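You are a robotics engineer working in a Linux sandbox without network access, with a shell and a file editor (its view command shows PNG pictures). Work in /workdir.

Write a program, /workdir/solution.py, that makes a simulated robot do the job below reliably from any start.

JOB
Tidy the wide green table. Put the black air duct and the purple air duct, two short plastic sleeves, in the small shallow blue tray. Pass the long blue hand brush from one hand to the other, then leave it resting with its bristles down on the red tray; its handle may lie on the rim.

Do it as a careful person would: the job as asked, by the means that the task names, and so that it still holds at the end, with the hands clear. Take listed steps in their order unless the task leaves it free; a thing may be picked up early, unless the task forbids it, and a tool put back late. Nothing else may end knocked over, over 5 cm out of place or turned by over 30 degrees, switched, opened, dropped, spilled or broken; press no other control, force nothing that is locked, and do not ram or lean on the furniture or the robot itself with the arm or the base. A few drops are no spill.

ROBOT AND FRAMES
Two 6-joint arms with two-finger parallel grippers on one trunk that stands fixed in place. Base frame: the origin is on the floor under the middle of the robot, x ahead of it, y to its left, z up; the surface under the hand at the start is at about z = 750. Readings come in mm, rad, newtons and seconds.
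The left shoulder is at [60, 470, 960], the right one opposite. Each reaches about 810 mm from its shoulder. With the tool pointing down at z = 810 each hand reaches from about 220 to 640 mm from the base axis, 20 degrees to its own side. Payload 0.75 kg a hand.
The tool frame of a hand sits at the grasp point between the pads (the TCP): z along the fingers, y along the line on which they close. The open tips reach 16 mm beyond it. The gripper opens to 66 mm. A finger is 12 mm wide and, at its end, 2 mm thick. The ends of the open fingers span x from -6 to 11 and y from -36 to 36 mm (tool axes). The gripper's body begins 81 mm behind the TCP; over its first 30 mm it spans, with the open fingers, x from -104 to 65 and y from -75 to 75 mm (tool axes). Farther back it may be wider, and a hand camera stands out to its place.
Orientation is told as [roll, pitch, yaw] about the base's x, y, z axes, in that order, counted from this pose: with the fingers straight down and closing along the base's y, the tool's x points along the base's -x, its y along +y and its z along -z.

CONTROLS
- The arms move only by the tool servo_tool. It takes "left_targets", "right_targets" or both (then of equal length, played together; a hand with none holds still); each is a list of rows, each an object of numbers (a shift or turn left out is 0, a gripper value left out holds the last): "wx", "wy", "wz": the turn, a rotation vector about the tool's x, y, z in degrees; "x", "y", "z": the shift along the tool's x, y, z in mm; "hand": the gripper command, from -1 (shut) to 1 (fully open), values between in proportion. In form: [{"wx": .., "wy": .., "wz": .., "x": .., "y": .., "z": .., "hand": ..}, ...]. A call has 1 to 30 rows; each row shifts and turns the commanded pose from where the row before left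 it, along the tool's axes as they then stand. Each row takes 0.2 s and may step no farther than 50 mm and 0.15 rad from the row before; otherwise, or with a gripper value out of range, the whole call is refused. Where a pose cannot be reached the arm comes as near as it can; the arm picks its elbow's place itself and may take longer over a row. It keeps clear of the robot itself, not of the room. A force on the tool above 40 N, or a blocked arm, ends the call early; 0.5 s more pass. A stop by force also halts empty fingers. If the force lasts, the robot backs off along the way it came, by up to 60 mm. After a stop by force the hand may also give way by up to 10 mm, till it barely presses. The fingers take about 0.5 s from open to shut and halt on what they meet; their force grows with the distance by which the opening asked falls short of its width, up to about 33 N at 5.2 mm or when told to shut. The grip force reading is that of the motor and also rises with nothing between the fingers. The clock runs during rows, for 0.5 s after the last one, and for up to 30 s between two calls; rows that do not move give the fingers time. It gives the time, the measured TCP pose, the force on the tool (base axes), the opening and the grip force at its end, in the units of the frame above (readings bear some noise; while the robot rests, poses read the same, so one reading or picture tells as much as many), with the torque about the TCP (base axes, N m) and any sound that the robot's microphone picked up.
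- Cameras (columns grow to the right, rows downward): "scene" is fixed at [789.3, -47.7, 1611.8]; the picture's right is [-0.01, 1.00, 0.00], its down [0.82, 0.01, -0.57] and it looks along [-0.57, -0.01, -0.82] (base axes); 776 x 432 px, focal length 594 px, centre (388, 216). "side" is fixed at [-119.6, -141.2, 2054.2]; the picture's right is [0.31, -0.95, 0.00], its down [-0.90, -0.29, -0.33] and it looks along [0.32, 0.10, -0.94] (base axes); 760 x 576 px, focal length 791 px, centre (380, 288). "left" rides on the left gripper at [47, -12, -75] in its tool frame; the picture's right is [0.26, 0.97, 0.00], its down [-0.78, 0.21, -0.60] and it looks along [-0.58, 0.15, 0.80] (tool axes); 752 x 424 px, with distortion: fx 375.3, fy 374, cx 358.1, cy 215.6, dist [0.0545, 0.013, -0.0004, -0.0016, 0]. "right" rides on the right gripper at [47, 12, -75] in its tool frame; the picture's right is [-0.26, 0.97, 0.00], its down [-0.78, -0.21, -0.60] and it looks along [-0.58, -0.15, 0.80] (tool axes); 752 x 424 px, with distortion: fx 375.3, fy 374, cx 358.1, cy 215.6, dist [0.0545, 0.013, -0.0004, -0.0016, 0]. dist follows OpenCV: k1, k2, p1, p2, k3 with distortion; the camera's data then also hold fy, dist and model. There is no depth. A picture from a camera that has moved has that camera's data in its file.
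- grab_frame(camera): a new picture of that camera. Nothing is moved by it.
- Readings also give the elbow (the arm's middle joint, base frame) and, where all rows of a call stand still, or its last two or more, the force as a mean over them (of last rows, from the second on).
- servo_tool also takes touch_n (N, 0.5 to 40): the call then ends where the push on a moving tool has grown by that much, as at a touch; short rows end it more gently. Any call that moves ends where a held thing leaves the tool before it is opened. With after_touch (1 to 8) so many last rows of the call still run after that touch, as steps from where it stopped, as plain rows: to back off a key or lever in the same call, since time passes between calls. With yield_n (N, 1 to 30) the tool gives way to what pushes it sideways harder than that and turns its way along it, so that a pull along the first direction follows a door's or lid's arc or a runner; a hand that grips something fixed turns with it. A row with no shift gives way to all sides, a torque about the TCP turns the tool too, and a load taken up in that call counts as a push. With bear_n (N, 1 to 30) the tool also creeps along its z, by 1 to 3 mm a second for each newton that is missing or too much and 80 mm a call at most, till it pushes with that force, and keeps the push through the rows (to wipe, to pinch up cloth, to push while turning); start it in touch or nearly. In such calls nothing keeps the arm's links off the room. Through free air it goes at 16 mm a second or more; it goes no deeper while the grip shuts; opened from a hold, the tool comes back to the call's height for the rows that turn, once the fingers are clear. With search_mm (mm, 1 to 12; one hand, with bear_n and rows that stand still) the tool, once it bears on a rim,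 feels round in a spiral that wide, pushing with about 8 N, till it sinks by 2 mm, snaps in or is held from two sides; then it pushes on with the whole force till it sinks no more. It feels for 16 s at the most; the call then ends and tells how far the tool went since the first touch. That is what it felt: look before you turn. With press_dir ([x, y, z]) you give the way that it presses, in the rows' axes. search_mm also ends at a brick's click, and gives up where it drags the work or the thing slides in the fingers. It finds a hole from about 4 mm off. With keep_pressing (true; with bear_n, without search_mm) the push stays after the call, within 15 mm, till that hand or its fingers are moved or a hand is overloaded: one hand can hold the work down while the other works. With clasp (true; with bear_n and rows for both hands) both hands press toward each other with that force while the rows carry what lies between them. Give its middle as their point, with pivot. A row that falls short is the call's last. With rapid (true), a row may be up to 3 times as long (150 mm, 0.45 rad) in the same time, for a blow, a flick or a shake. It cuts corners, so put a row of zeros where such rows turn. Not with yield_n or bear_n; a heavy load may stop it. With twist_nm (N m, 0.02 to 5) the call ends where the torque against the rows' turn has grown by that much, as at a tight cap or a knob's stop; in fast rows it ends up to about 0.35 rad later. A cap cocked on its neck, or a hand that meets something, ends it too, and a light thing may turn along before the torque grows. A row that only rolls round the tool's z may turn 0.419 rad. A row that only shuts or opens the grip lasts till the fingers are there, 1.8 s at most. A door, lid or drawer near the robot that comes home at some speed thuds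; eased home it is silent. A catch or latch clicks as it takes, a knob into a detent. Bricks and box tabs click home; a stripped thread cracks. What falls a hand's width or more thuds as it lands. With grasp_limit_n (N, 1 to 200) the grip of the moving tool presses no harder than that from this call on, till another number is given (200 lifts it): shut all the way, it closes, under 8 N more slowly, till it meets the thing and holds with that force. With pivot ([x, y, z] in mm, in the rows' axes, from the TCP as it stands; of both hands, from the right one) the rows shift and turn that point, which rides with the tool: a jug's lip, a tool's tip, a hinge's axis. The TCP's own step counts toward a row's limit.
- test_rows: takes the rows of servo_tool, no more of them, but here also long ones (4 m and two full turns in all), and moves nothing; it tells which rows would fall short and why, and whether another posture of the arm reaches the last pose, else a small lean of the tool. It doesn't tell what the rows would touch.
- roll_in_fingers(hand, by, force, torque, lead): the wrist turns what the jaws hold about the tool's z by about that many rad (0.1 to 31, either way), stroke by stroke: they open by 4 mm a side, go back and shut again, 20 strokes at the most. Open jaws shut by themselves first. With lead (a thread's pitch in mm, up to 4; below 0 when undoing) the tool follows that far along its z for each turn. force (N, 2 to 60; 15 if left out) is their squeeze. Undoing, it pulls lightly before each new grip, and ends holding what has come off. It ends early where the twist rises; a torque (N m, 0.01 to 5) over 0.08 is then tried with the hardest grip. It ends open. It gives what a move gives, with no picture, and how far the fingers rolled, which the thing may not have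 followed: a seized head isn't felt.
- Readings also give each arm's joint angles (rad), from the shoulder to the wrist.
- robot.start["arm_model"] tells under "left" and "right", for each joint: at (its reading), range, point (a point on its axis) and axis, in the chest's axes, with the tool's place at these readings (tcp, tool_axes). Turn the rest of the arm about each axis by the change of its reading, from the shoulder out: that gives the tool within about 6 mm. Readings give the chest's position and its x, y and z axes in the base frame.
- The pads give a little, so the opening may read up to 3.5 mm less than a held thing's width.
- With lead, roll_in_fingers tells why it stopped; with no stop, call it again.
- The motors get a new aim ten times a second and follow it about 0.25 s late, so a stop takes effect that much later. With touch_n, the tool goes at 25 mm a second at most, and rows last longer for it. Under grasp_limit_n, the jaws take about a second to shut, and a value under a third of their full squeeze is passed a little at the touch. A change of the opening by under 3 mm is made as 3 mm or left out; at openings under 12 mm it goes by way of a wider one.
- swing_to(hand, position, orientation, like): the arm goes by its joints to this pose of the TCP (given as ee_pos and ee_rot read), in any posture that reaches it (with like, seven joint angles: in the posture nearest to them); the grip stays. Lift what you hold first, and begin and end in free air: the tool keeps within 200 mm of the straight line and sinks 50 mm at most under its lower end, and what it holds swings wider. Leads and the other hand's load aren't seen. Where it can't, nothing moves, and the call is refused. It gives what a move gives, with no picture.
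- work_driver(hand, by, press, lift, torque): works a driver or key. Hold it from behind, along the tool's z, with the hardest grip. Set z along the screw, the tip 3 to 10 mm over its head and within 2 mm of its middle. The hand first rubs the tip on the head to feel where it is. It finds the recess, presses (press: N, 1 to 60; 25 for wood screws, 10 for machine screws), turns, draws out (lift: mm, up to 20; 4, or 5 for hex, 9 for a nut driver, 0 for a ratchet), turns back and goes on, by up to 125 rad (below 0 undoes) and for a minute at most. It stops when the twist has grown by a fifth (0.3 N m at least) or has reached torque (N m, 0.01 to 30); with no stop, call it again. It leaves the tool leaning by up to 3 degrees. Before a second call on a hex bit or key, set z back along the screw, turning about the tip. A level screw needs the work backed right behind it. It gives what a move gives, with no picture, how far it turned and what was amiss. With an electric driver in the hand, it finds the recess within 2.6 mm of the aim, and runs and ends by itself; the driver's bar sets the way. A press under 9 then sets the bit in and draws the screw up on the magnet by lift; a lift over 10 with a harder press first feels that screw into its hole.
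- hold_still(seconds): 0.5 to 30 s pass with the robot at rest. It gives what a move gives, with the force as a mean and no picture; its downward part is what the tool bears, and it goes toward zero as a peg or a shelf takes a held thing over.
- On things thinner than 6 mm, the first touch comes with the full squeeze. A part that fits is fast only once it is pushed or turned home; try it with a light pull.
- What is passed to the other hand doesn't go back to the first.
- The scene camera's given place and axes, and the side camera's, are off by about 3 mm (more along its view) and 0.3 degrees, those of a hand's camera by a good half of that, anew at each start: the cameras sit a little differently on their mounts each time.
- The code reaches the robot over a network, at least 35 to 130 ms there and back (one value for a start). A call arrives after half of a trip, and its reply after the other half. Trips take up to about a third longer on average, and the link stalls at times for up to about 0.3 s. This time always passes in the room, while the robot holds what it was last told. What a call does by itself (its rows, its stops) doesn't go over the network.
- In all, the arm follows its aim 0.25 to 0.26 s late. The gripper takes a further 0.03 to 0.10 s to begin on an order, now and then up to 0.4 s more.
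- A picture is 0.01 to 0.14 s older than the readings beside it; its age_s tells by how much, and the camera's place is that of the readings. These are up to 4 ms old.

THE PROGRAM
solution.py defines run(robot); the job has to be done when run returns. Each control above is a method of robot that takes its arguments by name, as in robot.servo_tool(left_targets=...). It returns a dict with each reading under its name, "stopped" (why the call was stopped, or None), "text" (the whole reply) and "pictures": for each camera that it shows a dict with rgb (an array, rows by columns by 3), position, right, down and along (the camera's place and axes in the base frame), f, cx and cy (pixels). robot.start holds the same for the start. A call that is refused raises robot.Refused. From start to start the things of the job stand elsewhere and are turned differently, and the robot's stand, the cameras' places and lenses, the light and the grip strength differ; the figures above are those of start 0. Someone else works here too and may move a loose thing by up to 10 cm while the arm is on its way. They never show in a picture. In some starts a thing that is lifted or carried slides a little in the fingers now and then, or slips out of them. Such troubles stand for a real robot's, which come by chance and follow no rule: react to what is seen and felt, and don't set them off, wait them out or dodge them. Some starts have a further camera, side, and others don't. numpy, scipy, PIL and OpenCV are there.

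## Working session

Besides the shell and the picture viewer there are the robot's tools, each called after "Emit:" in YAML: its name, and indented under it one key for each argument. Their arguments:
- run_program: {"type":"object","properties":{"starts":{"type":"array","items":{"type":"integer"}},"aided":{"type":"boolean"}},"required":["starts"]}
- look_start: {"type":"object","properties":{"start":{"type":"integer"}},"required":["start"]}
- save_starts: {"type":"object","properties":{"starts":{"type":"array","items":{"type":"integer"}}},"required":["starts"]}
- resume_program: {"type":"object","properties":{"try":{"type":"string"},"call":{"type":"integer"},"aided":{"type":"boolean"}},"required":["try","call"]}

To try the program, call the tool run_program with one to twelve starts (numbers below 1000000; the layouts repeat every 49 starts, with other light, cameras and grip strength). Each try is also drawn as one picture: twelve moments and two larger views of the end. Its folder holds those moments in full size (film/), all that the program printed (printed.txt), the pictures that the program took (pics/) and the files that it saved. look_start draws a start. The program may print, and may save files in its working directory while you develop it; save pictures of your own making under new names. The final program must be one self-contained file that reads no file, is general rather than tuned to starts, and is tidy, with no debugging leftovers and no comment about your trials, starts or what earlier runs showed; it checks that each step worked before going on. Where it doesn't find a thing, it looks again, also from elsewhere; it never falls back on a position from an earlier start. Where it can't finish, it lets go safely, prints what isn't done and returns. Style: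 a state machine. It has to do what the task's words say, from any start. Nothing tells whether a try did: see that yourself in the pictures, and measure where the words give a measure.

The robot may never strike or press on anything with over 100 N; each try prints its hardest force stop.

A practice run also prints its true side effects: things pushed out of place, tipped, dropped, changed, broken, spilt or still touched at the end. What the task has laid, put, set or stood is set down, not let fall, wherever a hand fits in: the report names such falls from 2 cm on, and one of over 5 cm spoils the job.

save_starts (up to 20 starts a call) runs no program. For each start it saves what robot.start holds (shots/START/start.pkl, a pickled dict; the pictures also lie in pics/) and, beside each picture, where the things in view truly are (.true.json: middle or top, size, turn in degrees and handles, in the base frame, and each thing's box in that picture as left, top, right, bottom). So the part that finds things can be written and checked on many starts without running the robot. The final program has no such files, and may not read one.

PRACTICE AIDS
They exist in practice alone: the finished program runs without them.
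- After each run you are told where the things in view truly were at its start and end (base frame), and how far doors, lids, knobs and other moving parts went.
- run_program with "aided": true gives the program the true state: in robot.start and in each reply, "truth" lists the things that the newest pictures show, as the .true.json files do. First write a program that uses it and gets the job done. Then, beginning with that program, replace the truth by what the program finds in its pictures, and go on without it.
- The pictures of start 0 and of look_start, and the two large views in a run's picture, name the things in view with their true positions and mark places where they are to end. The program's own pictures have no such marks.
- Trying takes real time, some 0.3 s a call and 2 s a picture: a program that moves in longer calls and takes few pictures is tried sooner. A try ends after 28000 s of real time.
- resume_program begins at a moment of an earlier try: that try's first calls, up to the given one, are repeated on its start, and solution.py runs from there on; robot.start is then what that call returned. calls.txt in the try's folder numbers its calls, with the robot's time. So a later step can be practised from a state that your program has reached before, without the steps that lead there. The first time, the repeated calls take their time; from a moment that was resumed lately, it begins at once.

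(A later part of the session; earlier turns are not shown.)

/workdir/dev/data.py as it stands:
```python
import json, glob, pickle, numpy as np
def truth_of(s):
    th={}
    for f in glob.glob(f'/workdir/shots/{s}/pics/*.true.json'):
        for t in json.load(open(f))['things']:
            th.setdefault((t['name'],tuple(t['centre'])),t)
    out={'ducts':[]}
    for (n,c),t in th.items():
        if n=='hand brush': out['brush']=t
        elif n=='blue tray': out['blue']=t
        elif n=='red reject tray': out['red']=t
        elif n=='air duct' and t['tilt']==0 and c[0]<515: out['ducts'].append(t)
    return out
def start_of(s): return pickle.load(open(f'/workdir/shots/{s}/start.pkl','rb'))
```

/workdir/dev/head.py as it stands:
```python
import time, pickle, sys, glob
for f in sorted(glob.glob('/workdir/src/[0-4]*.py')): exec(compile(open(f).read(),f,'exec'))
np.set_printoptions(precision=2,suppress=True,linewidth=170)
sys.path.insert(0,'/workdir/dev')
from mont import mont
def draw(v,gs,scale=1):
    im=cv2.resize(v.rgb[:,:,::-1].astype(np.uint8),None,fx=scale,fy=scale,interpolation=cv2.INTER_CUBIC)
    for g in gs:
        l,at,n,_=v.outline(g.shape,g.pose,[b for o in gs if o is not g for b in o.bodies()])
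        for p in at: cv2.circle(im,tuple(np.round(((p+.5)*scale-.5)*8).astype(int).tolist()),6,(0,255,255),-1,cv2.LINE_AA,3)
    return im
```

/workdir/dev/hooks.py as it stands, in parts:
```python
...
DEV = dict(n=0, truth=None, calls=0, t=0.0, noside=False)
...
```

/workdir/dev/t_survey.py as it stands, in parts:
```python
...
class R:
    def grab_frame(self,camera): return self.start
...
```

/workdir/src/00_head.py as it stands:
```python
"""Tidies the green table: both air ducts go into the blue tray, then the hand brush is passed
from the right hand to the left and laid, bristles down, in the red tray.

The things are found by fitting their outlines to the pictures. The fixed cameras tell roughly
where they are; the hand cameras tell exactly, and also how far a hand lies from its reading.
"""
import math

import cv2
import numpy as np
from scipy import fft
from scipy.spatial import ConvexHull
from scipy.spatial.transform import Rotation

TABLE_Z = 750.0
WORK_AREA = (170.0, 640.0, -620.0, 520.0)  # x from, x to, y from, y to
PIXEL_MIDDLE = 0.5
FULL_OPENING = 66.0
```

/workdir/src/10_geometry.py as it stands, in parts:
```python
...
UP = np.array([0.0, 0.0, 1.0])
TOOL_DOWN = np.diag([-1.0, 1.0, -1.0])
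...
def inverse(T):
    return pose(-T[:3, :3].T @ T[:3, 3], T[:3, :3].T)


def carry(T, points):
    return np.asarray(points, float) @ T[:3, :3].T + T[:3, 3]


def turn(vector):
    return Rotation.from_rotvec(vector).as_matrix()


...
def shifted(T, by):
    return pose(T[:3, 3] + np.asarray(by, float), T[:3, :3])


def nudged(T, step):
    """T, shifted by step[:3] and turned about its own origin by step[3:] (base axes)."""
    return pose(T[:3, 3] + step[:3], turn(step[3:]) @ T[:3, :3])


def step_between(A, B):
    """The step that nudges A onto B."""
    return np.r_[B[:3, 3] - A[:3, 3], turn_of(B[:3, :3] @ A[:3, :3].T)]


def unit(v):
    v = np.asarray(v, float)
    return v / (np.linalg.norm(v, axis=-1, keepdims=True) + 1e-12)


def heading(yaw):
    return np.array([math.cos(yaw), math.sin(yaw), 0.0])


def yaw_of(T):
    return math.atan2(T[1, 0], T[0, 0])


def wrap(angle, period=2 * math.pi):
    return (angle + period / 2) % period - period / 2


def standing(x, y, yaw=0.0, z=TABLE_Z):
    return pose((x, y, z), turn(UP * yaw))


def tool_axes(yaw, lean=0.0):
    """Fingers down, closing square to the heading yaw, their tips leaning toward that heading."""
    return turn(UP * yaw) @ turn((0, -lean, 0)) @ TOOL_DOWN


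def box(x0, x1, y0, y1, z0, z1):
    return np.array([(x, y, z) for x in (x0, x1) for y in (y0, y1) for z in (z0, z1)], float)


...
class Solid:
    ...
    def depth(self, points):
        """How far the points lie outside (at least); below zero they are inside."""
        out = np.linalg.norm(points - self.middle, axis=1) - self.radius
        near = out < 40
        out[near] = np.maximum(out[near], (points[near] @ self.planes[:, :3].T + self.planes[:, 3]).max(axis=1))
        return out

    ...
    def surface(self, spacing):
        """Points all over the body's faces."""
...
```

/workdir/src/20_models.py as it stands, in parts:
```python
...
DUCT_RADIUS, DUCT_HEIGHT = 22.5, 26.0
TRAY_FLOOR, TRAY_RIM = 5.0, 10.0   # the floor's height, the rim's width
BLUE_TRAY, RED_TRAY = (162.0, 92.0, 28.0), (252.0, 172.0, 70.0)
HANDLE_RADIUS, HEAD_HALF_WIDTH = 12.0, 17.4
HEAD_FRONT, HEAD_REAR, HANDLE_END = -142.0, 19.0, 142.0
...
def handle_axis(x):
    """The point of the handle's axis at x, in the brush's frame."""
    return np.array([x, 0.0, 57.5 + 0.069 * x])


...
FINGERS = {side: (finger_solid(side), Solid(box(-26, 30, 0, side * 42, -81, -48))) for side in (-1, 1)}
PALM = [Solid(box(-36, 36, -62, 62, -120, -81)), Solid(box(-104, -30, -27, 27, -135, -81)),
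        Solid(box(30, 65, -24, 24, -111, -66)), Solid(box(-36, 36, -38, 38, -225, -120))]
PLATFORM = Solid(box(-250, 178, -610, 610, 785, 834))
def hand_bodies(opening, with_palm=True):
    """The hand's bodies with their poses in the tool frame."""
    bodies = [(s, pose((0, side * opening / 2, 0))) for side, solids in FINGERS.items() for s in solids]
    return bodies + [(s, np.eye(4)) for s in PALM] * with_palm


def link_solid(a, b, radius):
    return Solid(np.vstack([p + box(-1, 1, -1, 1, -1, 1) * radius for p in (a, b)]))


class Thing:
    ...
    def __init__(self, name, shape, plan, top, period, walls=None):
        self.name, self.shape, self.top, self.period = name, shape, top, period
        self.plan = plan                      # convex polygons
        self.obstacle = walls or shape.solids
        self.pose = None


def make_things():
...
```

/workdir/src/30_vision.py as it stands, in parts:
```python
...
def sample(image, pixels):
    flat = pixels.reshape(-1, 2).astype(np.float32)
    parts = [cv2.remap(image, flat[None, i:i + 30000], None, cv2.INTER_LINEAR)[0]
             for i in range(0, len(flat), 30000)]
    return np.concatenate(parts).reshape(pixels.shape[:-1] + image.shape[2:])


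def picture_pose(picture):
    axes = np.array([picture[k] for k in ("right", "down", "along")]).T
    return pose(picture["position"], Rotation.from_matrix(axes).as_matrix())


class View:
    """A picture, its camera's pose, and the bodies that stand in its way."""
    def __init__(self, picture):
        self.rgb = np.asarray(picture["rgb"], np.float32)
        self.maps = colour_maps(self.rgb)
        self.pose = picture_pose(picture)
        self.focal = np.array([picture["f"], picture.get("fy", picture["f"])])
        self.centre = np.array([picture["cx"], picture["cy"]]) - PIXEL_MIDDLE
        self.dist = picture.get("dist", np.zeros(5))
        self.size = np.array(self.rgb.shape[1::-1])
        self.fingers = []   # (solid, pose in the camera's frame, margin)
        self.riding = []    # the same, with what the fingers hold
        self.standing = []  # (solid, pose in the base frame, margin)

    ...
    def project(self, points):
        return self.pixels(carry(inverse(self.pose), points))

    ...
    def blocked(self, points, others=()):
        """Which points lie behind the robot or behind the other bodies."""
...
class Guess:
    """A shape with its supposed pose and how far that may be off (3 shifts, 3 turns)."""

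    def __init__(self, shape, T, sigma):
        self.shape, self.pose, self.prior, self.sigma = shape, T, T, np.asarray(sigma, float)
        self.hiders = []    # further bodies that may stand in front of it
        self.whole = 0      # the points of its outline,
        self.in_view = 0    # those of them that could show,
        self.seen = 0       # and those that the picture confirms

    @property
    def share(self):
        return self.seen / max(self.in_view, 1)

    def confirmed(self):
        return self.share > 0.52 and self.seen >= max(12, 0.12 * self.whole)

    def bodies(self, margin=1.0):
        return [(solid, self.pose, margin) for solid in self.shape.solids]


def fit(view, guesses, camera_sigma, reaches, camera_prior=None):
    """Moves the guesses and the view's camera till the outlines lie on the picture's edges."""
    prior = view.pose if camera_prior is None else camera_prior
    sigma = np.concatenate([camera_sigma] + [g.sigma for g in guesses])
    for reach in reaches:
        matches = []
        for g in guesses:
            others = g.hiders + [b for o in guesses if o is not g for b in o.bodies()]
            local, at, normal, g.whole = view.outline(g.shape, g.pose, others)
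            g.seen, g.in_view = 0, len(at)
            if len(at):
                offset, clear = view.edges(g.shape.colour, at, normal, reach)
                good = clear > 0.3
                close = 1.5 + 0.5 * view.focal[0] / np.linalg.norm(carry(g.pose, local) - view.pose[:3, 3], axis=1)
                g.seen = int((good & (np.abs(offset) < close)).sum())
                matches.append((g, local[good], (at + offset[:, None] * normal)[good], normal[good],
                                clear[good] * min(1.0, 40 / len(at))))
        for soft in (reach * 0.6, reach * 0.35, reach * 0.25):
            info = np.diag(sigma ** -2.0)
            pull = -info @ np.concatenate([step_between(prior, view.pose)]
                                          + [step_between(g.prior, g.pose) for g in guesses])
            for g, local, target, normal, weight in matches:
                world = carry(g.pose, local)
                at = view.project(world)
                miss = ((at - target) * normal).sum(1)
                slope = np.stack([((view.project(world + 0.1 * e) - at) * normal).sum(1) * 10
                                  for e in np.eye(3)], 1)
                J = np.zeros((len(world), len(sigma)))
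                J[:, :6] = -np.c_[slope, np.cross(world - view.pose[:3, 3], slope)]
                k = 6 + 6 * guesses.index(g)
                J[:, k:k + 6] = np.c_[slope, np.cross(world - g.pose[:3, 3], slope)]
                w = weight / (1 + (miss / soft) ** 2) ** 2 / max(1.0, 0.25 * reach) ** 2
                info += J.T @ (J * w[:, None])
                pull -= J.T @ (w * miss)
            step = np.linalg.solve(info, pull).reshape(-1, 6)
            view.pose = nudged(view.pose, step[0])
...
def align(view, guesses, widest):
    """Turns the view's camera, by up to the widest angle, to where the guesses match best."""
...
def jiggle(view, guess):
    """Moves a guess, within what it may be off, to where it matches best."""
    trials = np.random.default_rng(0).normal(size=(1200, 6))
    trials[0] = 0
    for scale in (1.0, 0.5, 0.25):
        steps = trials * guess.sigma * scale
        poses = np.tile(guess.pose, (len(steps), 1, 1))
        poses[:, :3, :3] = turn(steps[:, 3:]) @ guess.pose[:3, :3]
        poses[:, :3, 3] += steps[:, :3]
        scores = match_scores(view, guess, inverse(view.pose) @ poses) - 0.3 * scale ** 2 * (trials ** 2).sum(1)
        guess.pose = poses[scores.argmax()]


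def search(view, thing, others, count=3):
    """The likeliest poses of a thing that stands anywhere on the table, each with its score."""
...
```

```bash
cd /workdir; python3 - <<'E'
import re
def sub(f,a,b,n=1):
    s=open(f).read(); assert s.count(a)>=1,(f,a); open(f,'w').write(s.replace(a,b) if n==0 else s.replace(a,b,n))
# general spread for guesses
f='src/30_vision.py'
sub(f,'''    """A shape with its supposed pose and how far that may be off (3 shifts, 3 turns)."""

    def __init__(self, shape, T, sigma):
        self.shape, self.pose, self.prior, self.sigma = shape, T, T, np.asarray(sigma, float)
''','''    """A shape with its supposed pose; the rows of spread are steps by which that may well be off."""

    def __init__(self, shape, T, spread):
        self.shape, self.pose, self.prior, self.spread = shape, T, T, spread
''')
sub(f,'''    sigma = np.concatenate([camera_sigma] + [g.sigma for g in guesses])
''','''    firmness = block_diag(*[np.linalg.inv(s.T @ s) for s in [camera_spread] + [g.spread for g in guesses]])
''')
sub(f,'def fit(view, guesses, camera_sigma,','def fit(view, guesses, camera_spread,')
sub(f,'info = np.diag(sigma ** -2.0)','info = firmness.copy()')
sub(f,'J = np.zeros((len(world), len(sigma)))','J = np.zeros((len(world), len(info)))')
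sub(f,'size=(1200, 6))','size=(1200, len(guess.spread)))')
sub(f,'steps = trials * guess.sigma * scale','steps = trials @ guess.spread * scale')
sub('src/00_head.py','from scipy.spatial import','from scipy.linalg import block_diag\nfrom scipy.spatial import')
f='src/20_models.py'
sub(f,'''def link_solid(''','''FINGER_POINTS = {side: np.vstack([tip.surface(4.0), root.surface(12.0)]) for side, (tip, root) in FINGERS.items()}
PALM_POINTS = np.vstack([s.surface(13.0) for s in PALM])


def hand_points(opening):
    return np.vstack([PALM_POINTS] + [points + (0, side * opening / 2, 0) for side, points in FINGER_POINTS.items()])


def link_solid(''')
sub(f,'''        self.pose = None
''','''        self.points = np.vstack([s.surface(10.0) for s in shape.solids])
        self.pose = None
        self.not_at = []                      # places where it was sought in vain
''')
E
cat > src/40_arm.py <<'E'
# ------------------------------------------------------------------ the arms

class Linkage:
    """One arm's kinematics: waist, shoulder, elbow and a wrist of three crossing axes."""

    def __init__(self, model, chest):
        self.used = [i for i, (low, high) in enumerate(model["range"]) if high > low]
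        at = np.array(model["at"])[self.used]
        self.limits = np.array(model["range"])[self.used]
        points = carry(chest, np.array(model["point"])[self.used])
        axes = unit(np.array(model["axis"])[self.used])
        self.shoulder = points[1]
        upper, fore = points[2] - points[1], points[4] - points[2]
        tool = carry(chest, model["tcp"]) - points[4]
        self.upper, self.fore, self.tool = (np.linalg.norm(v) for v in (upper, fore, tool))
        self.signs = np.sign([axes[0, 2], 1, 1, axes[3] @ fore, 1, axes[5] @ tool])
        ahead = heading(self.signs[0] * at[0])
        self.upper_rise = math.atan2(upper[2], upper @ ahead) + at[1]  # both with the joints at zero
        self.fore_rise = math.atan2(fore[2], fore @ ahead) + at[1] + at[2]
        self.rest_axes = turn((0, -math.pi / 2, 0)) @ TOOL_DOWN

    def joints(self, q):
        """Where the shoulder, the elbow and the wrist are."""
        ahead, rise, pitch = heading(self.signs[0] * q[0]), self.upper_rise - q[1], q[1] + q[2] - self.fore_rise
        elbow = self.shoulder + self.upper * (math.cos(rise) * ahead + math.sin(rise) * UP)
        return self.shoulder, elbow, elbow + self.fore * (math.cos(pitch) * ahead - math.sin(pitch) * UP)

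    def forward(self, q):
        a = q * self.signs
        forearm = Rotation.from_euler("ZY", [a[0], a[1] + a[2] - self.fore_rise])
        axes = (forearm * Rotation.from_euler("XYX", a[3:])).as_matrix()
        return pose(self.joints(q)[2] + self.tool * axes[:, 0], axes @ self.rest_axes)

    def spare(self, T):
        """How much farther from the shoulder the wrist could be than it is with the tool at T."""
        return self.upper + self.fore - np.linalg.norm(T[:3, 3] - self.tool * T[:3, 2] - self.shoulder)

    def solve(self, T, near=None):
        """The joint angles for a pose: nearest to given ones, or else with the wrist bent down."""
        x, y, z = T[:3, 3] - self.tool * T[:3, 2] - self.shoulder
        span = self.upper + self.fore - max(self.spare(T), 0.01)
        waist, rise = math.atan2(y, x), math.atan2(z, math.hypot(x, y))
        upper, fore = (math.acos(np.clip((a * a + span * span - b * b) / (2 * a * span), -1, 1))
                       for a, b in ((self.upper, self.fore), (self.fore, self.upper)))
        shoulder, pitch = self.upper_rise - rise - upper, fore - rise
        M = Rotation.from_euler("ZY", [waist, pitch]).as_matrix().T @ T[:3, :3] @ self.rest_axes.T
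        options = []
        for s in (1, -1):
            wrist = (math.atan2(s * M[1, 0], -s * M[2, 0]), s * math.acos(np.clip(M[0, 0], -1, 1)),
                     math.atan2(s * M[0, 1], s * M[0, 2]))
            q = np.array([waist, shoulder, pitch + self.fore_rise - shoulder, *wrist]) * self.signs
            options.append(q if near is None else near + wrap(q - near))
        return options[0] if near is None else min(options, key=lambda q: np.abs(q - near).sum())

    def play(self, q):
        """How far the joints are from the nearest of their limits."""
        return min((q - self.limits[:, 0]).min(), (self.limits[:, 1] - q).min())


def tool_pose(reply, side):
    return pose(reply[f"{side}_ee_pos"],
                Rotation.from_euler("xyz", reply[f"{side}_ee_rot"]).as_matrix() @ TOOL_DOWN)


class Stopped(Exception):
    """A move ended early: by a force, a blocked arm or a lost load."""


class Arm:
    """Moves one hand to true poses, allowing for its joints' friction and its readings' error."""

    def __init__(self, robot, side, note):
        start = robot.start
        self.robot, self.side, self.note = robot, side, note
        self.link = Linkage(start["arm_model"][side], pose(start["chest position"]))
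        self.update(start)
        self.camera = inverse(self.reading) @ picture_pose(start["pictures"][side])
        self.aim = self.reading              # the commanded pose
        self.aim_known = True
        self.way = np.zeros(6)               # which way each joint last went
        self.lag_up = np.array([3, 13, 4, 5, 7, 5]) / 1000    # how far each joint trails its command
        self.lag_down = np.array([-2, -20, -11, -3, -5, -6]) / 1000
        self.skew = np.zeros(6)              # the step from the read pose to the true one
        self.skew_known = False
        self.load, self.grip = None, None    # the held thing, and its pose in the tool frame

    def update(self, reply):
        self.reading = tool_pose(reply, self.side)
        self.q = self.link.solve(self.reading, np.array(reply[f"{self.side}_joint angles"])[self.link.used])
        self.opening = reply[f"{self.side}_grip_width"]

    def see_at(self, reading):
        self.reading, self.q = reading, self.link.solve(reading, self.q)

    @property
    def pose(self):
        return nudged(self.reading, self.skew)

    def as_read(self, T):
        return nudged(T, -self.skew)

    def pose_at(self, q):
        return nudged(self.link.forward(q), self.skew)

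    def strain(self, T):
        """How awkward the pose T is for this arm; inf where it is out of reach."""
        T = self.as_read(T)
        spare = self.link.spare(T)
        if spare < 6:
            return math.inf
        q = self.link.solve(T)
        play = self.link.play(q)
        if play < 0.08:
            return math.inf
        return short_of(spare, 55, 18) + short_of(play, 0.3, 0.12) + short_of(abs(q[4]), 0.5, 0.15)

    def weight_factor(self, q):
        """The shoulder trails the more in lifting, the farther out the wrist is."""
        shoulder, _, wrist = self.link.joints(q)
        return np.array([1, (np.linalg.norm((wrist - shoulder)[:2]) / 400) ** 1.5, 1, 1, 1, 1])

    def send(self, rows):
        for i in range(0, len(rows), 30):
            reply = self.robot.servo_tool(**{f"{self.side}_targets": rows[i:i + 30]})
            self.note(reply)
            if reply["stopped"]:
                self.aim, self.aim_known = self.reading, False
                raise Stopped(reply["stopped"])

    def follow(self, path):
        """Leads the joints through these angles, each commanded ahead by its expected lag."""
        last = self.q
        lag = self.link.solve(self.aim, last) - last
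        rows, driven = [], np.zeros(6, bool)
        for q in path:
            going = np.abs(q - last) > 0.0012
            self.way = np.where(going, np.sign(q - last), self.way)
            lag = np.where(going, np.where(self.way > 0, self.lag_up, self.lag_down * self.weight_factor(q)), lag)
            last = np.where(going, q, last)
            driven |= going
            aim = self.link.forward(q + lag)
            step = step_between(self.aim, aim)
            count = math.ceil(max(np.linalg.norm(step[:3]) / 48, np.linalg.norm(step[3:]) / 0.145, 0.1))
            for _ in range(count):
                local = (step.reshape(2, 3) / count) @ self.aim[:3, :3]
                values = [*local[0], *np.degrees(local[1])]
                rows.append(dict(zip(("x", "y", "z", "wx", "wy", "wz"), map(float, values))))
                self.aim = nudged(self.aim, step / count)
        self.send(rows)
        if not self.aim_known:
            self.aim, self.aim_known = self.link.forward(self.q + lag), True
        lag = self.link.solve(self.aim, self.q) - self.q
        self.lag_up = np.where(driven & (self.way > 0), np.clip(lag, -0.005, 0.03), self.lag_up)
        self.lag_down = np.where(driven & (self.way < 0),
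                                 np.clip(lag / self.weight_factor(self.q), -0.045, 0.005), self.lag_down)

    def line(self, q, T, pace, long_way=False):
        """Joint angles along the straight line from q to the true pose T, about pace mm apart."""
        start = self.link.forward(q)
        step = step_between(start, self.as_read(T))
        if long_way:
            step[3:] -= 2 * math.pi * unit(step[3:])
        count = math.ceil(max(np.linalg.norm(step[:3]), 260 * np.linalg.norm(step[3:]), 0.1) / pace)
        path = []
        for k in range(1, count + 1):
            q = self.link.solve(nudged(start, step * k / count), q)
            path.append(q)
        return path

    def sweep(self, q, T, pace):
        """Joint angles from q to the true pose T, all joints turning evenly."""
        change = self.link.solve(self.as_read(T)) - q
        poses = [self.link.forward(q + change * t) for t in np.linspace(0, 1, 9)]
        steps = np.array([step_between(a, b) for a, b in zip(poses, poses[1:])])
        length = max(np.linalg.norm(steps[:, :3], axis=1).sum(), 260 * np.linalg.norm(steps[:, 3:], axis=1).sum(),
                     150 * np.abs(change).max(), 0.1)
        count = math.ceil(length / pace)
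        return [q + change * k / count for k in range(1, count + 1)]

    def ways(self, q, T, pace):
        """The smooth paths from q to the true pose T, the plainest first."""
        end = self.link.solve(self.as_read(T))
        about_vertical = abs(unit(step_between(self.pose_at(q), T)[3:])[2]) > 0.95
        for long_way in (False, True)[:1 + bool(about_vertical)]:
            path = self.line(q, T, pace, long_way)
            smooth = np.abs(np.diff([q] + path, axis=0)).max() < 0.012 * pace
            if smooth and np.abs(path[-1] - end).max() < 0.01 and min(map(self.link.play, path)) > 0.03:
                yield path
        yield self.sweep(q, T, pace)

    def move(self, T, pace=20.0, within=None):
        """Goes straight to the true pose T, and corrects till it is within that many mm."""
        self.follow(self.line(self.q, T, pace))
        for _ in range(3 if within else 0):
            if self.miss(T) < within:
                break
            self.follow(self.line(self.q, T, pace))

    def draw_back(self, by):
        self.move(self.pose @ pose((0, 0, -by)), pace=12.0)

    def miss(self, T):
        step = step_between(self.pose, T)
        return max(np.linalg.norm(step[:3]), 100 * np.linalg.norm(step[3:]))

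    def set_opening(self, opening):
        self.send([{"hand": float(np.clip(2 * opening / FULL_OPENING - 1, -1, 1))}])

    def bodies(self, margin):
        """The arm's and the hand's bodies, with their poses in the base frame."""
        shoulder, elbow, wrist = self.link.joints(self.q)
        links = [link_solid(shoulder - 90 * UP, shoulder - 50 * UP, 60), link_solid(shoulder, elbow, 28),
                 link_solid(elbow, wrist, 30)]
        return ([(s, np.eye(4), margin) for s in links]
                + [(s, self.pose @ T, margin) for s, T in hand_bodies(self.opening)])

    def points(self):
        """Points all over the hand and its load, in the tool frame."""
        load = [carry(self.grip, self.load.points)] if self.load else []
        return np.vstack([hand_points(self.opening)] + load)
E
python3 - <<'E'
def sub(f,a,b):
    s=open(f).read(); assert s.count(a)==1,(f,a); open(f,'w').write(s.replace(a,b))
sub('/workdir/src/10_geometry.py','''def standing(''','''def short_of(value, wanted, scale):
    """A cost that grows as a value falls short of what is wanted."""
    return (max(wanted - value, 0.0) / scale) ** 2


def standing(''')
E
cat > src/45_world.py <<'E'
# ------------------------------------------------------------------ what is known of the table

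def loose(shift, angle):
    """The spread of a pose that may be off in every way."""
    return np.diag([shift] * 3 + [angle] * 3)


RIGID = loose(1e-3, 1e-5)


def on_table(thing, shift, angle):
    """The spread of a thing that stands on something level."""
    return np.diag([shift, shift, 0.3, 1e-3, 1e-3, angle if thing.period else 1e-4])


def in_fingers(hand, T, shift, angle):
    """The spread of a held thing at T: it may slide and pivot between the pads, and be off in every way."""
    x, y, z = hand[:3, :3].T
    pivot = np.r_[np.cross(y, T[:3, 3] - hand[:3, 3]), y]
    return np.vstack([loose(shift, angle), np.r_[5 * x, 0, 0, 0], np.r_[5 * z, 0, 0, 0], 0.1 * pivot])


def distance(A, B):
    return np.linalg.norm(A[:2, 3] - B[:2, 3])


def gap(points, bodies):
    """The least distance between the points and the bodies; below zero they overlap."""
    middle = points.mean(axis=0)
    reach = np.linalg.norm(points - middle, axis=1).max() + 40
    gaps = [solid.depth(carry(inverse(T), points)).min() for solid, T, _ in bodies
            if np.linalg.norm(carry(T, solid.middle) - middle) < reach + solid.radius]
    return min(gaps + [40.0])


class World:
    """The things' poses and the arms, kept up to date from the pictures and the readings."""

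    def __init__(self, robot):
        self.robot = robot
        self.things = make_things()
        self.arms = {side: Arm(robot, side, self.note) for side in ("left", "right")}
        self.fixed = [c for c in ("scene", "side") if c in robot.start["pictures"]]
        self.camera_poses = {}
        self.cells = np.stack(np.meshgrid(np.arange(*WORK_AREA[:2], 8.0), np.arange(*WORK_AREA[2:], 8.0),
                                          [TABLE_Z + 20], indexing="ij"), -1)[:, :, 0]
        self.white = np.zeros(self.cells.shape[:2], np.uint8)

    def note(self, reply):
        for arm in self.arms.values():
            arm.update(reply)

    def other(self, arm):
        return next(a for a in self.arms.values() if a is not arm)

    def holder(self, thing):
        return next((arm for arm in self.arms.values() if arm.load is thing), None)

    def resting(self):
        return [t for t in self.things.values() if t.pose is not None and not self.holder(t)]

    def in_the_way(self, thing=None):
        """The bodies of the resting things but this one."""
        return [(s, t.pose, 1.0) for t in self.resting() if t is not thing for s in t.obstacle]

    def obstacles(self, but=None):
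        return self.in_the_way(but) + [(PLATFORM, np.eye(4), 0.0)]

    def note_clutter(self, view):
        """Marks where this picture shows the white parts that are no business of the job."""
        cells = self.cells.reshape(-1, 3)
        at = view.project(cells)
        known = view.inside(at)
        known[known] = ~view.blocked(cells[known], self.in_the_way())
        if known.any():
            self.white.reshape(-1)[known] = sample(view.maps["white"], at[known]) > 0.5

    def clutter_gap(self, points):
        solid = cv2.morphologyEx(self.white, cv2.MORPH_OPEN, np.ones((2, 2), np.uint8))
        away = 8.0 * cv2.distanceTransform(1 - solid, cv2.DIST_L2, 3) - 4
        at = np.clip((points[:, :2] - self.cells[0, 0, :2]) / 8, 0, np.array(away.shape) - 1)
        return np.maximum(sample(np.minimum(away, 99), at[:, ::-1]), points[:, 2] - TABLE_Z - CLUTTER_HEIGHT).min()

    def view(self, camera):
        picture = self.robot.grab_frame(camera=camera)["pictures"][camera]
        view = View(picture)
        view.standing = [(PLATFORM, np.eye(4), 0.0)]
        for arm in self.arms.values():
            if arm.side == camera:
                arm.see_at(view.pose @ inverse(arm.camera))
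                view.pose = arm.pose @ arm.camera
                view.riding = [(s, inverse(arm.camera) @ T, 1.5) for s, T in hand_bodies(arm.opening, with_palm=False)]
            else:
                view.standing += arm.bodies(4.0)
        view.pose = self.camera_poses.get(camera, view.pose)
        return view

    def refine(self, view, thing, T, reaches, spread=None):
        """Fits one thing to a picture, from the pose T on."""
        guess = Guess(thing.shape, T, on_table(thing, 12.0, 0.12) if spread is None else spread)
        guess.hiders = self.in_the_way(thing)
        jiggle(view, guess)
        fit(view, [guess], RIGID, reaches)
        return guess

    def seek(self, view, thing, shun=()):
        """Seeks a thing all over a picture: its pose and how surely it is there, or None."""
        best = None
        for T, score in search(view, thing, self.in_the_way(thing)):
            if any(distance(T, wrong) < 25 for wrong in shun):
                continue
            guess = self.refine(view, thing, T, (10, 6, 4, 3))
            merit = score * guess.share
            if guess.confirmed() and merit > 0.3 and (best is None or merit > best[1]):
                best = guess.pose, merit
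        return best

    def survey(self):
        """Checks the things' places with the fixed cameras, and seeks those that are not there."""
        views = {camera: self.view(camera) for camera in self.fixed}
        for thing in self.things.values():
            if self.holder(thing):
                continue
            if thing.pose is not None:
                checks = [self.refine(view, thing, thing.pose, (5, 3, 3)) for view in views.values()]
                there = [g for g in checks if g.confirmed()]
                if there:
                    best = max(there, key=lambda g: g.seen)
                    if distance(best.pose, thing.pose) > 10:
                        thing.pose = best.pose
                    continue
                if all(g.in_view < 0.4 * g.whole for g in checks):
                    continue
            found = [s for s in (self.seek(view, thing, thing.not_at) for view in views.values()) if s]
            thing.pose = max(found, key=lambda s: s[1])[0] if found else None
        for camera, view in views.items():
            guesses = [Guess(t.shape, t.pose, on_table(t, 1.5, 0.01)) for t in self.resting()]
            align(view, guesses, 0.015)
            fit(view, guesses, loose(4.0, 0.005), (6, 4, 3))
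            if sum(g.confirmed() for g in guesses) >= 2:
                self.camera_poses[camera] = view.pose
            self.note_clutter(view)
            self.debug(view, guesses, None, camera)  # DEV

    def look(self, arm, target=None, spread=None):
        """Takes a picture with a hand's camera, to learn the hand's true pose and the things' poses.

        Tells whether the target was seen. With a spread, the target is one whose pose is in doubt.
        """
        view = self.view(arm.side)
        expected, seen = view.pose, {}
        widest, play = (0.05, loose(4.0, 0.02)) if arm.skew_known else (0.17, loose(9.0, 0.05))
        loads = {a.load: a for a in self.arms.values() if a.load}
        for load, holder in loads.items():
            load.pose = holder.pose @ holder.grip
        guesses = {t: Guess(t.shape, t.pose, on_table(t, 3.0, 0.02)) for t in self.resting()
                   if t is not target or spread is None}
        doubtful = [t for t in self.things.values() if t.pose is not None and t not in guesses]
        for guess in guesses.values():
            guess.hiders = [(s, t.pose, 4.0) for t in doubtful for s in t.shape.solids]
        align(view, list(guesses.values()), widest)
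        fit(view, list(guesses.values()), play, (16, 12, 8, 5, 3))
        seen = {t: g for t, g in guesses.items() if g.confirmed()}
        if not seen:
            view.pose = expected
        if target in guesses and target not in seen or target and target.pose is None:
            found = self.seek(view, target)
            if found:
                seen[target] = Guess(target.shape, found[0], on_table(target, 6.0, 0.05))
        if seen:
            fit(view, list(seen.values()), play, (4, 3, 3), expected)
            arm.skew = step_between(arm.reading, view.pose @ inverse(arm.camera))
            arm.skew_known = True
        for thing in doubtful:
            holder = loads.get(thing)
            if holder:
                thing.pose = holder.pose @ holder.grip
                doubt = in_fingers(holder.pose, thing.pose, *((1.0, 0.01) if holder is arm else (5.0, 0.03)))
            guess = self.refine(view, thing, thing.pose, (16, 10, 6, 4, 3), doubt if holder else spread)
            guesses[thing] = guess  # DEV
            if guess.confirmed():
                seen[thing] = guess
                if holder:
                    holder.grip = inverse(holder.pose) @ guess.pose
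        for thing, guess in seen.items():
            thing.pose = guess.pose
        if not loads:
            self.note_clutter(view)
        self.debug(view, list({**guesses, **seen}.values()), arm)  # DEV
        return target in seen

    def travel(self, arm, goal):
        """Takes a hand to a pose, as low as the things and the other arm allow."""
        points, pace = arm.points(), 24.0 if arm.load else 40.0
        near, far = self.obstacles(), self.other(arm).bodies(0.0)

        def room(T):
            placed = carry(T, points)
            return min(gap(placed, near), gap(placed, far), self.clutter_gap(placed), placed[:, 2].min() - TABLE_Z)

        def raised(T, level):
            return shifted(T, UP * max(level - T[2, 3], 0.0))

        def routes():
            for level in min(arm.pose[2, 3], goal[2, 3]) + np.array([0, 15, 30, 45, 60, 80, 100, 130, 170, 220]):
                start, end = raised(arm.pose, level), raised(goal, level)
                for path in arm.ways(arm.link.solve(arm.as_read(start), arm.q), end, pace):
                    yield min(room(T) for T in [start] + [arm.pose_at(q) for q in path]), start, path, end

        best = None
        for route in routes():
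            best = route if best is None or route[0] > best[0] + 2 else best
            if best[0] >= TRAVEL_ROOM:
                break
        _, start, path, end = best
        self.debug_route(arm, best)  # DEV
        if start[2, 3] > arm.pose[2, 3] + 1:
            arm.move(start, pace / 2)
        arm.follow(path)
        if end[2, 3] > goal[2, 3] + 1:
            arm.move(goal, pace / 2)
E
python3 - <<'E'
def sub(f,a,b):
    s=open(f).read(); assert s.count(a)==1,(f,a); open(f,'w').write(s.replace(a,b))
sub('/workdir/src/00_head.py','FULL_OPENING = 66.0','FULL_OPENING = 66.0\nCLUTTER_HEIGHT = 60.0\nTRAVEL_ROOM = 13.0')
sub('/workdir/src/30_vision.py','''        self.fingers = []   # (solid, pose in the camera's frame, margin)
        self.riding = []    # the same, with what the fingers hold
''','''        self.riding = []    # (solid, pose in the camera's frame, margin)
''')
sub('/workdir/src/20_models.py','TRAY_FLOOR, TRAY_RIM = 5.0, 10.0','TRAY_FLOOR, TRAY_RIM = 5.0, 9.0')
E
cat > src/50_plans.py <<'E'
# ------------------------------------------------------------------ choosing grips and places

DUCT_WIDTH, HEAD_WIDTH = 2 * DUCT_RADIUS, 2 * HEAD_HALF_WIDTH
STAND_OFF = 36.0   # how far short of a grip the hand takes its last look
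HALF_TURN = turn(UP * math.pi)


class Grip:
    """A way to hold a thing: the tool's pose in the thing's frame, and the width between the pads."""

    def __init__(self, point, axes, width, cost, end=None, depth=9.0):
        self.pose = pose(np.asarray(point, float) - axes @ (5.0, 0.0, 15.0 - depth), axes)
        self.width, self.cost, self.end = width, cost, end


def cheapest(options, further_cost):
    """The option of the least total cost, from (first cost, option) pairs: (cost, option), or (inf, None)."""
    best = math.inf, None
    for cost, option in sorted(options, key=lambda pair: pair[0]):
        if cost >= best[0]:
            break
        cost += further_cost(option)
        best = (cost, option) if cost < best[0] else best
    return best


def crowding(world, points, but=None):
    """The cost of the hand's points being near other things; inf where they are in one."""
    room = gap(points, world.obstacles(but))
    if room < -3 or points[:, 2].min() < TABLE_Z + 2:
        return math.inf
    return short_of(room, 9, 2.5) + short_of(world.clutter_gap(points), 10, 8)


def duct_grips():
    for yaw in np.radians(np.arange(-180, 180, 15)):
        for lean in (0, 10, 20, 30, 40, 48):
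            yield Grip((0, 0, 16.5), tool_axes(yaw, math.radians(lean)), DUCT_WIDTH, (lean / 25) ** 2, depth=8.0)


def brush_grips():
    """The head's flat sides hold the brush level. Each hand takes one end, and leans away from the other."""
    for end, x, inward, most in (("front", -108, 0.0, 55), ("rear", 3, math.pi, 25)):
        for lean in range(0, most + 1, 5):
            axes = tool_axes(inward, math.radians(lean))
            for roll in (np.eye(3), HALF_TURN):
                yield Grip((x, 0, 52), axes @ roll, HEAD_WIDTH, ((lean - 15) / 30) ** 2, end, depth=8.0)


def fetch_opening(world, thing, grip):
    """The opening that leaves most room both inside and outside the fingers, and the cost of that grip."""
    def cost(opening):
        points = hand_points(opening)
        way_in = np.vstack([carry(thing.pose @ grip.pose, points - (0, 0, back)) for back in (0, STAND_OFF / 2)])
        return crowding(world, way_in, thing) + short_of((opening - grip.width) / 2, 10, 2.5)

    openings = [min(grip.width + 2 * side, FULL_OPENING) for side in (10.5, 7, 4.5, 3)]
    return cheapest([(short_of((o - grip.width) / 2, 10, 1e3), o) for o in openings], cost)


def fetch_options(arm, thing, grips):
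    """The grips that the arm reaches, each with its first cost."""
    options = [(g.cost + arm.strain(thing.pose @ g.pose), g) for g in grips]
    return [(cost, g) for cost, g in options if cost < math.inf]


def plan_duct_grip(world, arm, duct):
    def turned(grip):
        q = arm.link.solve(arm.as_read(duct.pose @ grip.pose))
        return (q[5] / 1.2) ** 2 + (q[3] / 0.8) ** 2

    options = [(cost + turned(g), g) for cost, g in fetch_options(arm, duct, duct_grips())]
    return cheapest(options, lambda g: fetch_opening(world, duct, g)[0])[1]


def plan_stow(world, arm, tray, alone):
    """Where the held duct is to stand in the tray; while it is alone there, it leaves room for the other."""
    held, points = inverse(arm.grip), hand_points(DUCT_WIDTH + 9)
    others = [b for t in world.resting() if t is not tray for b in [(s, t.pose, 0.0) for s in t.obstacle]]
    options = []
    for along in (-33, 33) if alone else (-39, -33, -27, 27, 33, 39):
        for yaw in np.radians(np.arange(0, 360, 15)):
            T = tray.pose @ standing(along, 0, yaw, TRAY_FLOOR)
            q = arm.link.solve(arm.as_read(T @ held))
            options.append((arm.strain(T @ held) + (q[5] / 1.5) ** 2 + (q[3] / 0.8) ** 2 + (abs(along) - 33) ** 2 / 40, T))

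    def further(T):
        room = gap(carry(T, arm.load.points), others)
        return math.inf if room < 1 else short_of(room, 12, 3) + crowding(world, carry(T @ held, points))

    return cheapest(options, further)[1]


def brush_rests():
    """The poses, in the red tray's frame, in which the bristles stand on its floor and the handle lies on its rim."""
    inner = np.array(RED_TRAY[:2]) / 2 - TRAY_RIM
    head = box(HEAD_FRONT, HEAD_REAR, -HEAD_HALF_WIDTH, HEAD_HALF_WIDTH, 0, 0)
    toe = np.array([HEAD_FRONT + 4, 0, 0])
    rests = []
    for yaw in np.radians(np.arange(-30, 31, 7.5)):
        for across in range(-45, 46, 15):
            for front in (-97, -88, -75, -60):
                start = np.array([front, across, TRAY_FLOOR])
                to_rim = min((np.sign(d) * side - p) / d for d, side, p in zip(heading(yaw), inner, start) if abs(d) > 1e-6)
                crossing = to_rim + toe[0]
                rise = RED_TRAY[2] - TRAY_FLOOR - (handle_axis(crossing)[2] - HANDLE_RADIUS - 0.5)
                T = pose(start, turn(UP * yaw) @ turn((0, -rise / to_rim, 0))) @ pose(-toe)
                room = (inner - np.abs(carry(T, head)[:, :2])).min()
                square = abs((start + to_rim * heading(yaw))[1]) < inner[1] - 22
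                if room > 11 and square and 45 < crossing < 100:
                    cost = short_of(room, 22, 8) + (np.linalg.norm(T[:2, 3]) / 60) ** 2 + (yaw / 0.5) ** 2
                    rests += [(cost, T), (cost, pose(axes=HALF_TURN) @ T)]
    return rests


BRUSH_RESTS = brush_rests()


def plan_rest(world, arm, held):
    """The cost and the pose of the best rest for the brush, held with the tool at this pose in its frame."""
    tray, points = world.things["red tray"], hand_points(HEAD_WIDTH + 14)
    rests = [(cost + short_of(arm.link.spare(arm.as_read(tray.pose @ T @ held)), 55, 18), tray.pose @ T)
             for cost, T in BRUSH_RESTS]

    def further(T):
        strain = arm.strain(T @ held) - short_of(arm.link.spare(arm.as_read(T @ held)), 55, 18)
        return strain + crowding(world, carry(T @ held, points), world.things["brush"]) if strain < math.inf else strain

    return cheapest(rests, further)


def hands_apart(giving, taking):
    """The cost of the two hands being near each other, at these poses in the brush's frame."""
    points = hand_points(HEAD_WIDTH + 22)
    room = gap(carry(taking, points), [(s, giving @ T, 0.0) for s, T in hand_bodies(HEAD_WIDTH + 22)])
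    return math.inf if room < 15 else short_of(room, 35, 10)


def plan_meeting(world, holds):
    """The cost and the pose of the brush where two hands meet; holds tells the tool's pose on it for each arm."""
    tray = world.things["red tray"].pose
    left, right = (holds[world.arms[side]] for side in ("left", "right"))
    toward_left = math.pi / 2 if left[0, 3] > right[0, 3] else -math.pi / 2
    options = [((x / 50) ** 2 + (y / 70) ** 2 + (yaw / 0.4) ** 2,
                standing(tray[0, 3] - 35 + x, tray[1, 3] + 150 + y, toward_left + yaw, TABLE_Z + RED_TRAY[2] + 20))
               for x in (-60, -30, 0, 30) for y in (-80, -40, 0, 40, 80) for yaw in (-0.3, 0, 0.3)]
    return cheapest(options, lambda T: sum(arm.strain(T @ G @ pose((0, 0, -back))) / 2
                                           for arm, G in holds.items() for back in (0, 70)))


def taking_options(world, taker):
    """The grips with which this hand could lay the brush down, each with its cost."""
    options = [(g.cost + plan_rest(world, taker, g.pose)[0], g) for g in brush_grips()]
    return [(cost, g) for cost, g in options if cost < math.inf]


def plan_taking(world, giver, held, options):
    """The cost and the grip for the hand that takes the brush from the giver's tool at this pose on it."""
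    def further(grip):
        apart = hands_apart(held, grip.pose)
        return apart + plan_meeting(world, {giver: held, world.other(giver): grip.pose})[0] if apart < math.inf else apart

    return cheapest([(cost, g) for cost, g in options if abs(g.pose[0, 3] - held[0, 3]) > 60], further)


def plan_brush_fetch(world, givers):
    """Which hand is to pick the brush up and how, so that the other can take it over and lay it down."""
    brush, plans = world.things["brush"], []
    for giver in givers:
        taking = taking_options(world, world.other(giver))
        least = {end: min([c for c, g in taking if g.end != end], default=math.inf) for end in ("front", "rear")}

        def further(grip):
            cost = fetch_opening(world, brush, grip)[0]
            return cost + plan_taking(world, giver, grip.pose, taking)[0] - least[grip.end] if cost < math.inf else cost

        options = [(cost + least[g.end], g) for cost, g in fetch_options(giver, brush, brush_grips())]
        plans.append((*cheapest(options, further), giver))
    _, grip, giver = min(plans, key=lambda plan: plan[0])
    world.debug_plans(plans)  # DEV
    return giver, grip


def plan_view(world, arm, T, points):
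    """A pose for the hand, turned as T and back from it, from which its camera has these points in view."""
    hand, others = arm.points(), world.obstacles() + world.other(arm).bodies(0.0)
    options = []
    for aside in range(-60, 61, 20):
        for back in (70, 100, 130):
            view = T @ pose((aside, 0, -back))
            seen = carry(inverse(view @ arm.camera), points)
            inside = (np.abs(seen[:, :2]) < seen[:, 2:] * (0.85, 0.5)).all(axis=1).mean()
            options.append((6 * (1 - inside) + (aside / 60) ** 2 + ((back - 110) / 50) ** 2, view))
    view = cheapest(options, lambda V: arm.strain(V) / 3 + short_of(gap(carry(V, hand), others), 30, 5))[1]
    return T @ pose((0, 0, -100)) if view is None else view
E
cat > dev/t_plan.py <<'E'
exec(open('/workdir/dev/head.py').read())
exec(open('/workdir/src/50_plans.py').read())
from data import *
World.debug=lambda *a:None
class R: pass
def desc(g): 
    if g is None: return 'None'
    z=g.pose[:3,2]; fl='F' if g.pose[0,0]*(1 if g.end=='front' else -1)>0 else 'N'
    return f"{g.end} {np.degrees(np.arccos(-z[2])):.0f}{fl}"
def dp(self,plans): self.plans=plans
World.debug_plans=dp
def world_of(s):
    t=truth_of(s); r=R(); r.start=start_of(s); w=World(r)
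    for n,k in (('red tray','red'),('blue tray','blue'),('brush','brush')): w.things[n].pose=standing(*t[k]['centre'][:2],np.radians(t[k]['yaw'])+np.pi)
    for n,d in zip(('black duct','purple duct'),t['ducts']): w.things[n].pose=standing(*d['centre'][:2])
    return w
if __name__=='__main__':
  print(len(BRUSH_RESTS),len(hand_points(40)))
  for s in range(int(sys.argv[1]),int(sys.argv[2])):
    w=world_of(s); L=w.arms['left']; line=f'{s}: '; t0=time.time()
    for i,n in enumerate(('black duct','purple duct')):
        d=w.things[n]; g=plan_duct_grip(w,L,d); c,o=fetch_opening(w,d,g)
        L.load,L.grip=d,inverse(g.pose); T=plan_stow(w,L,w.things['blue tray'],i==0); L.load=None; d.pose=T
        line+=f"l{np.degrees(np.arccos(-g.pose[2,2])):.0f} o{o:.0f} c{c:.1f} st{gap(carry(T@g.pose,hand_points(54)),w.obstacles(d)):.0f} | "
    t1=time.time(); giver,g=plan_brush_fetch(w,w.arms.values())
    line+=' '.join(f"{a.side[0]}:{c:.1f} {desc(gg)};" for c,gg,a in w.plans)
    if g:
        tk=w.other(giver); c,g2=plan_taking(w,giver,g.pose,taking_options(w,tk)); c,T=plan_rest(w,tk,g2.pose); b=w.things['brush']
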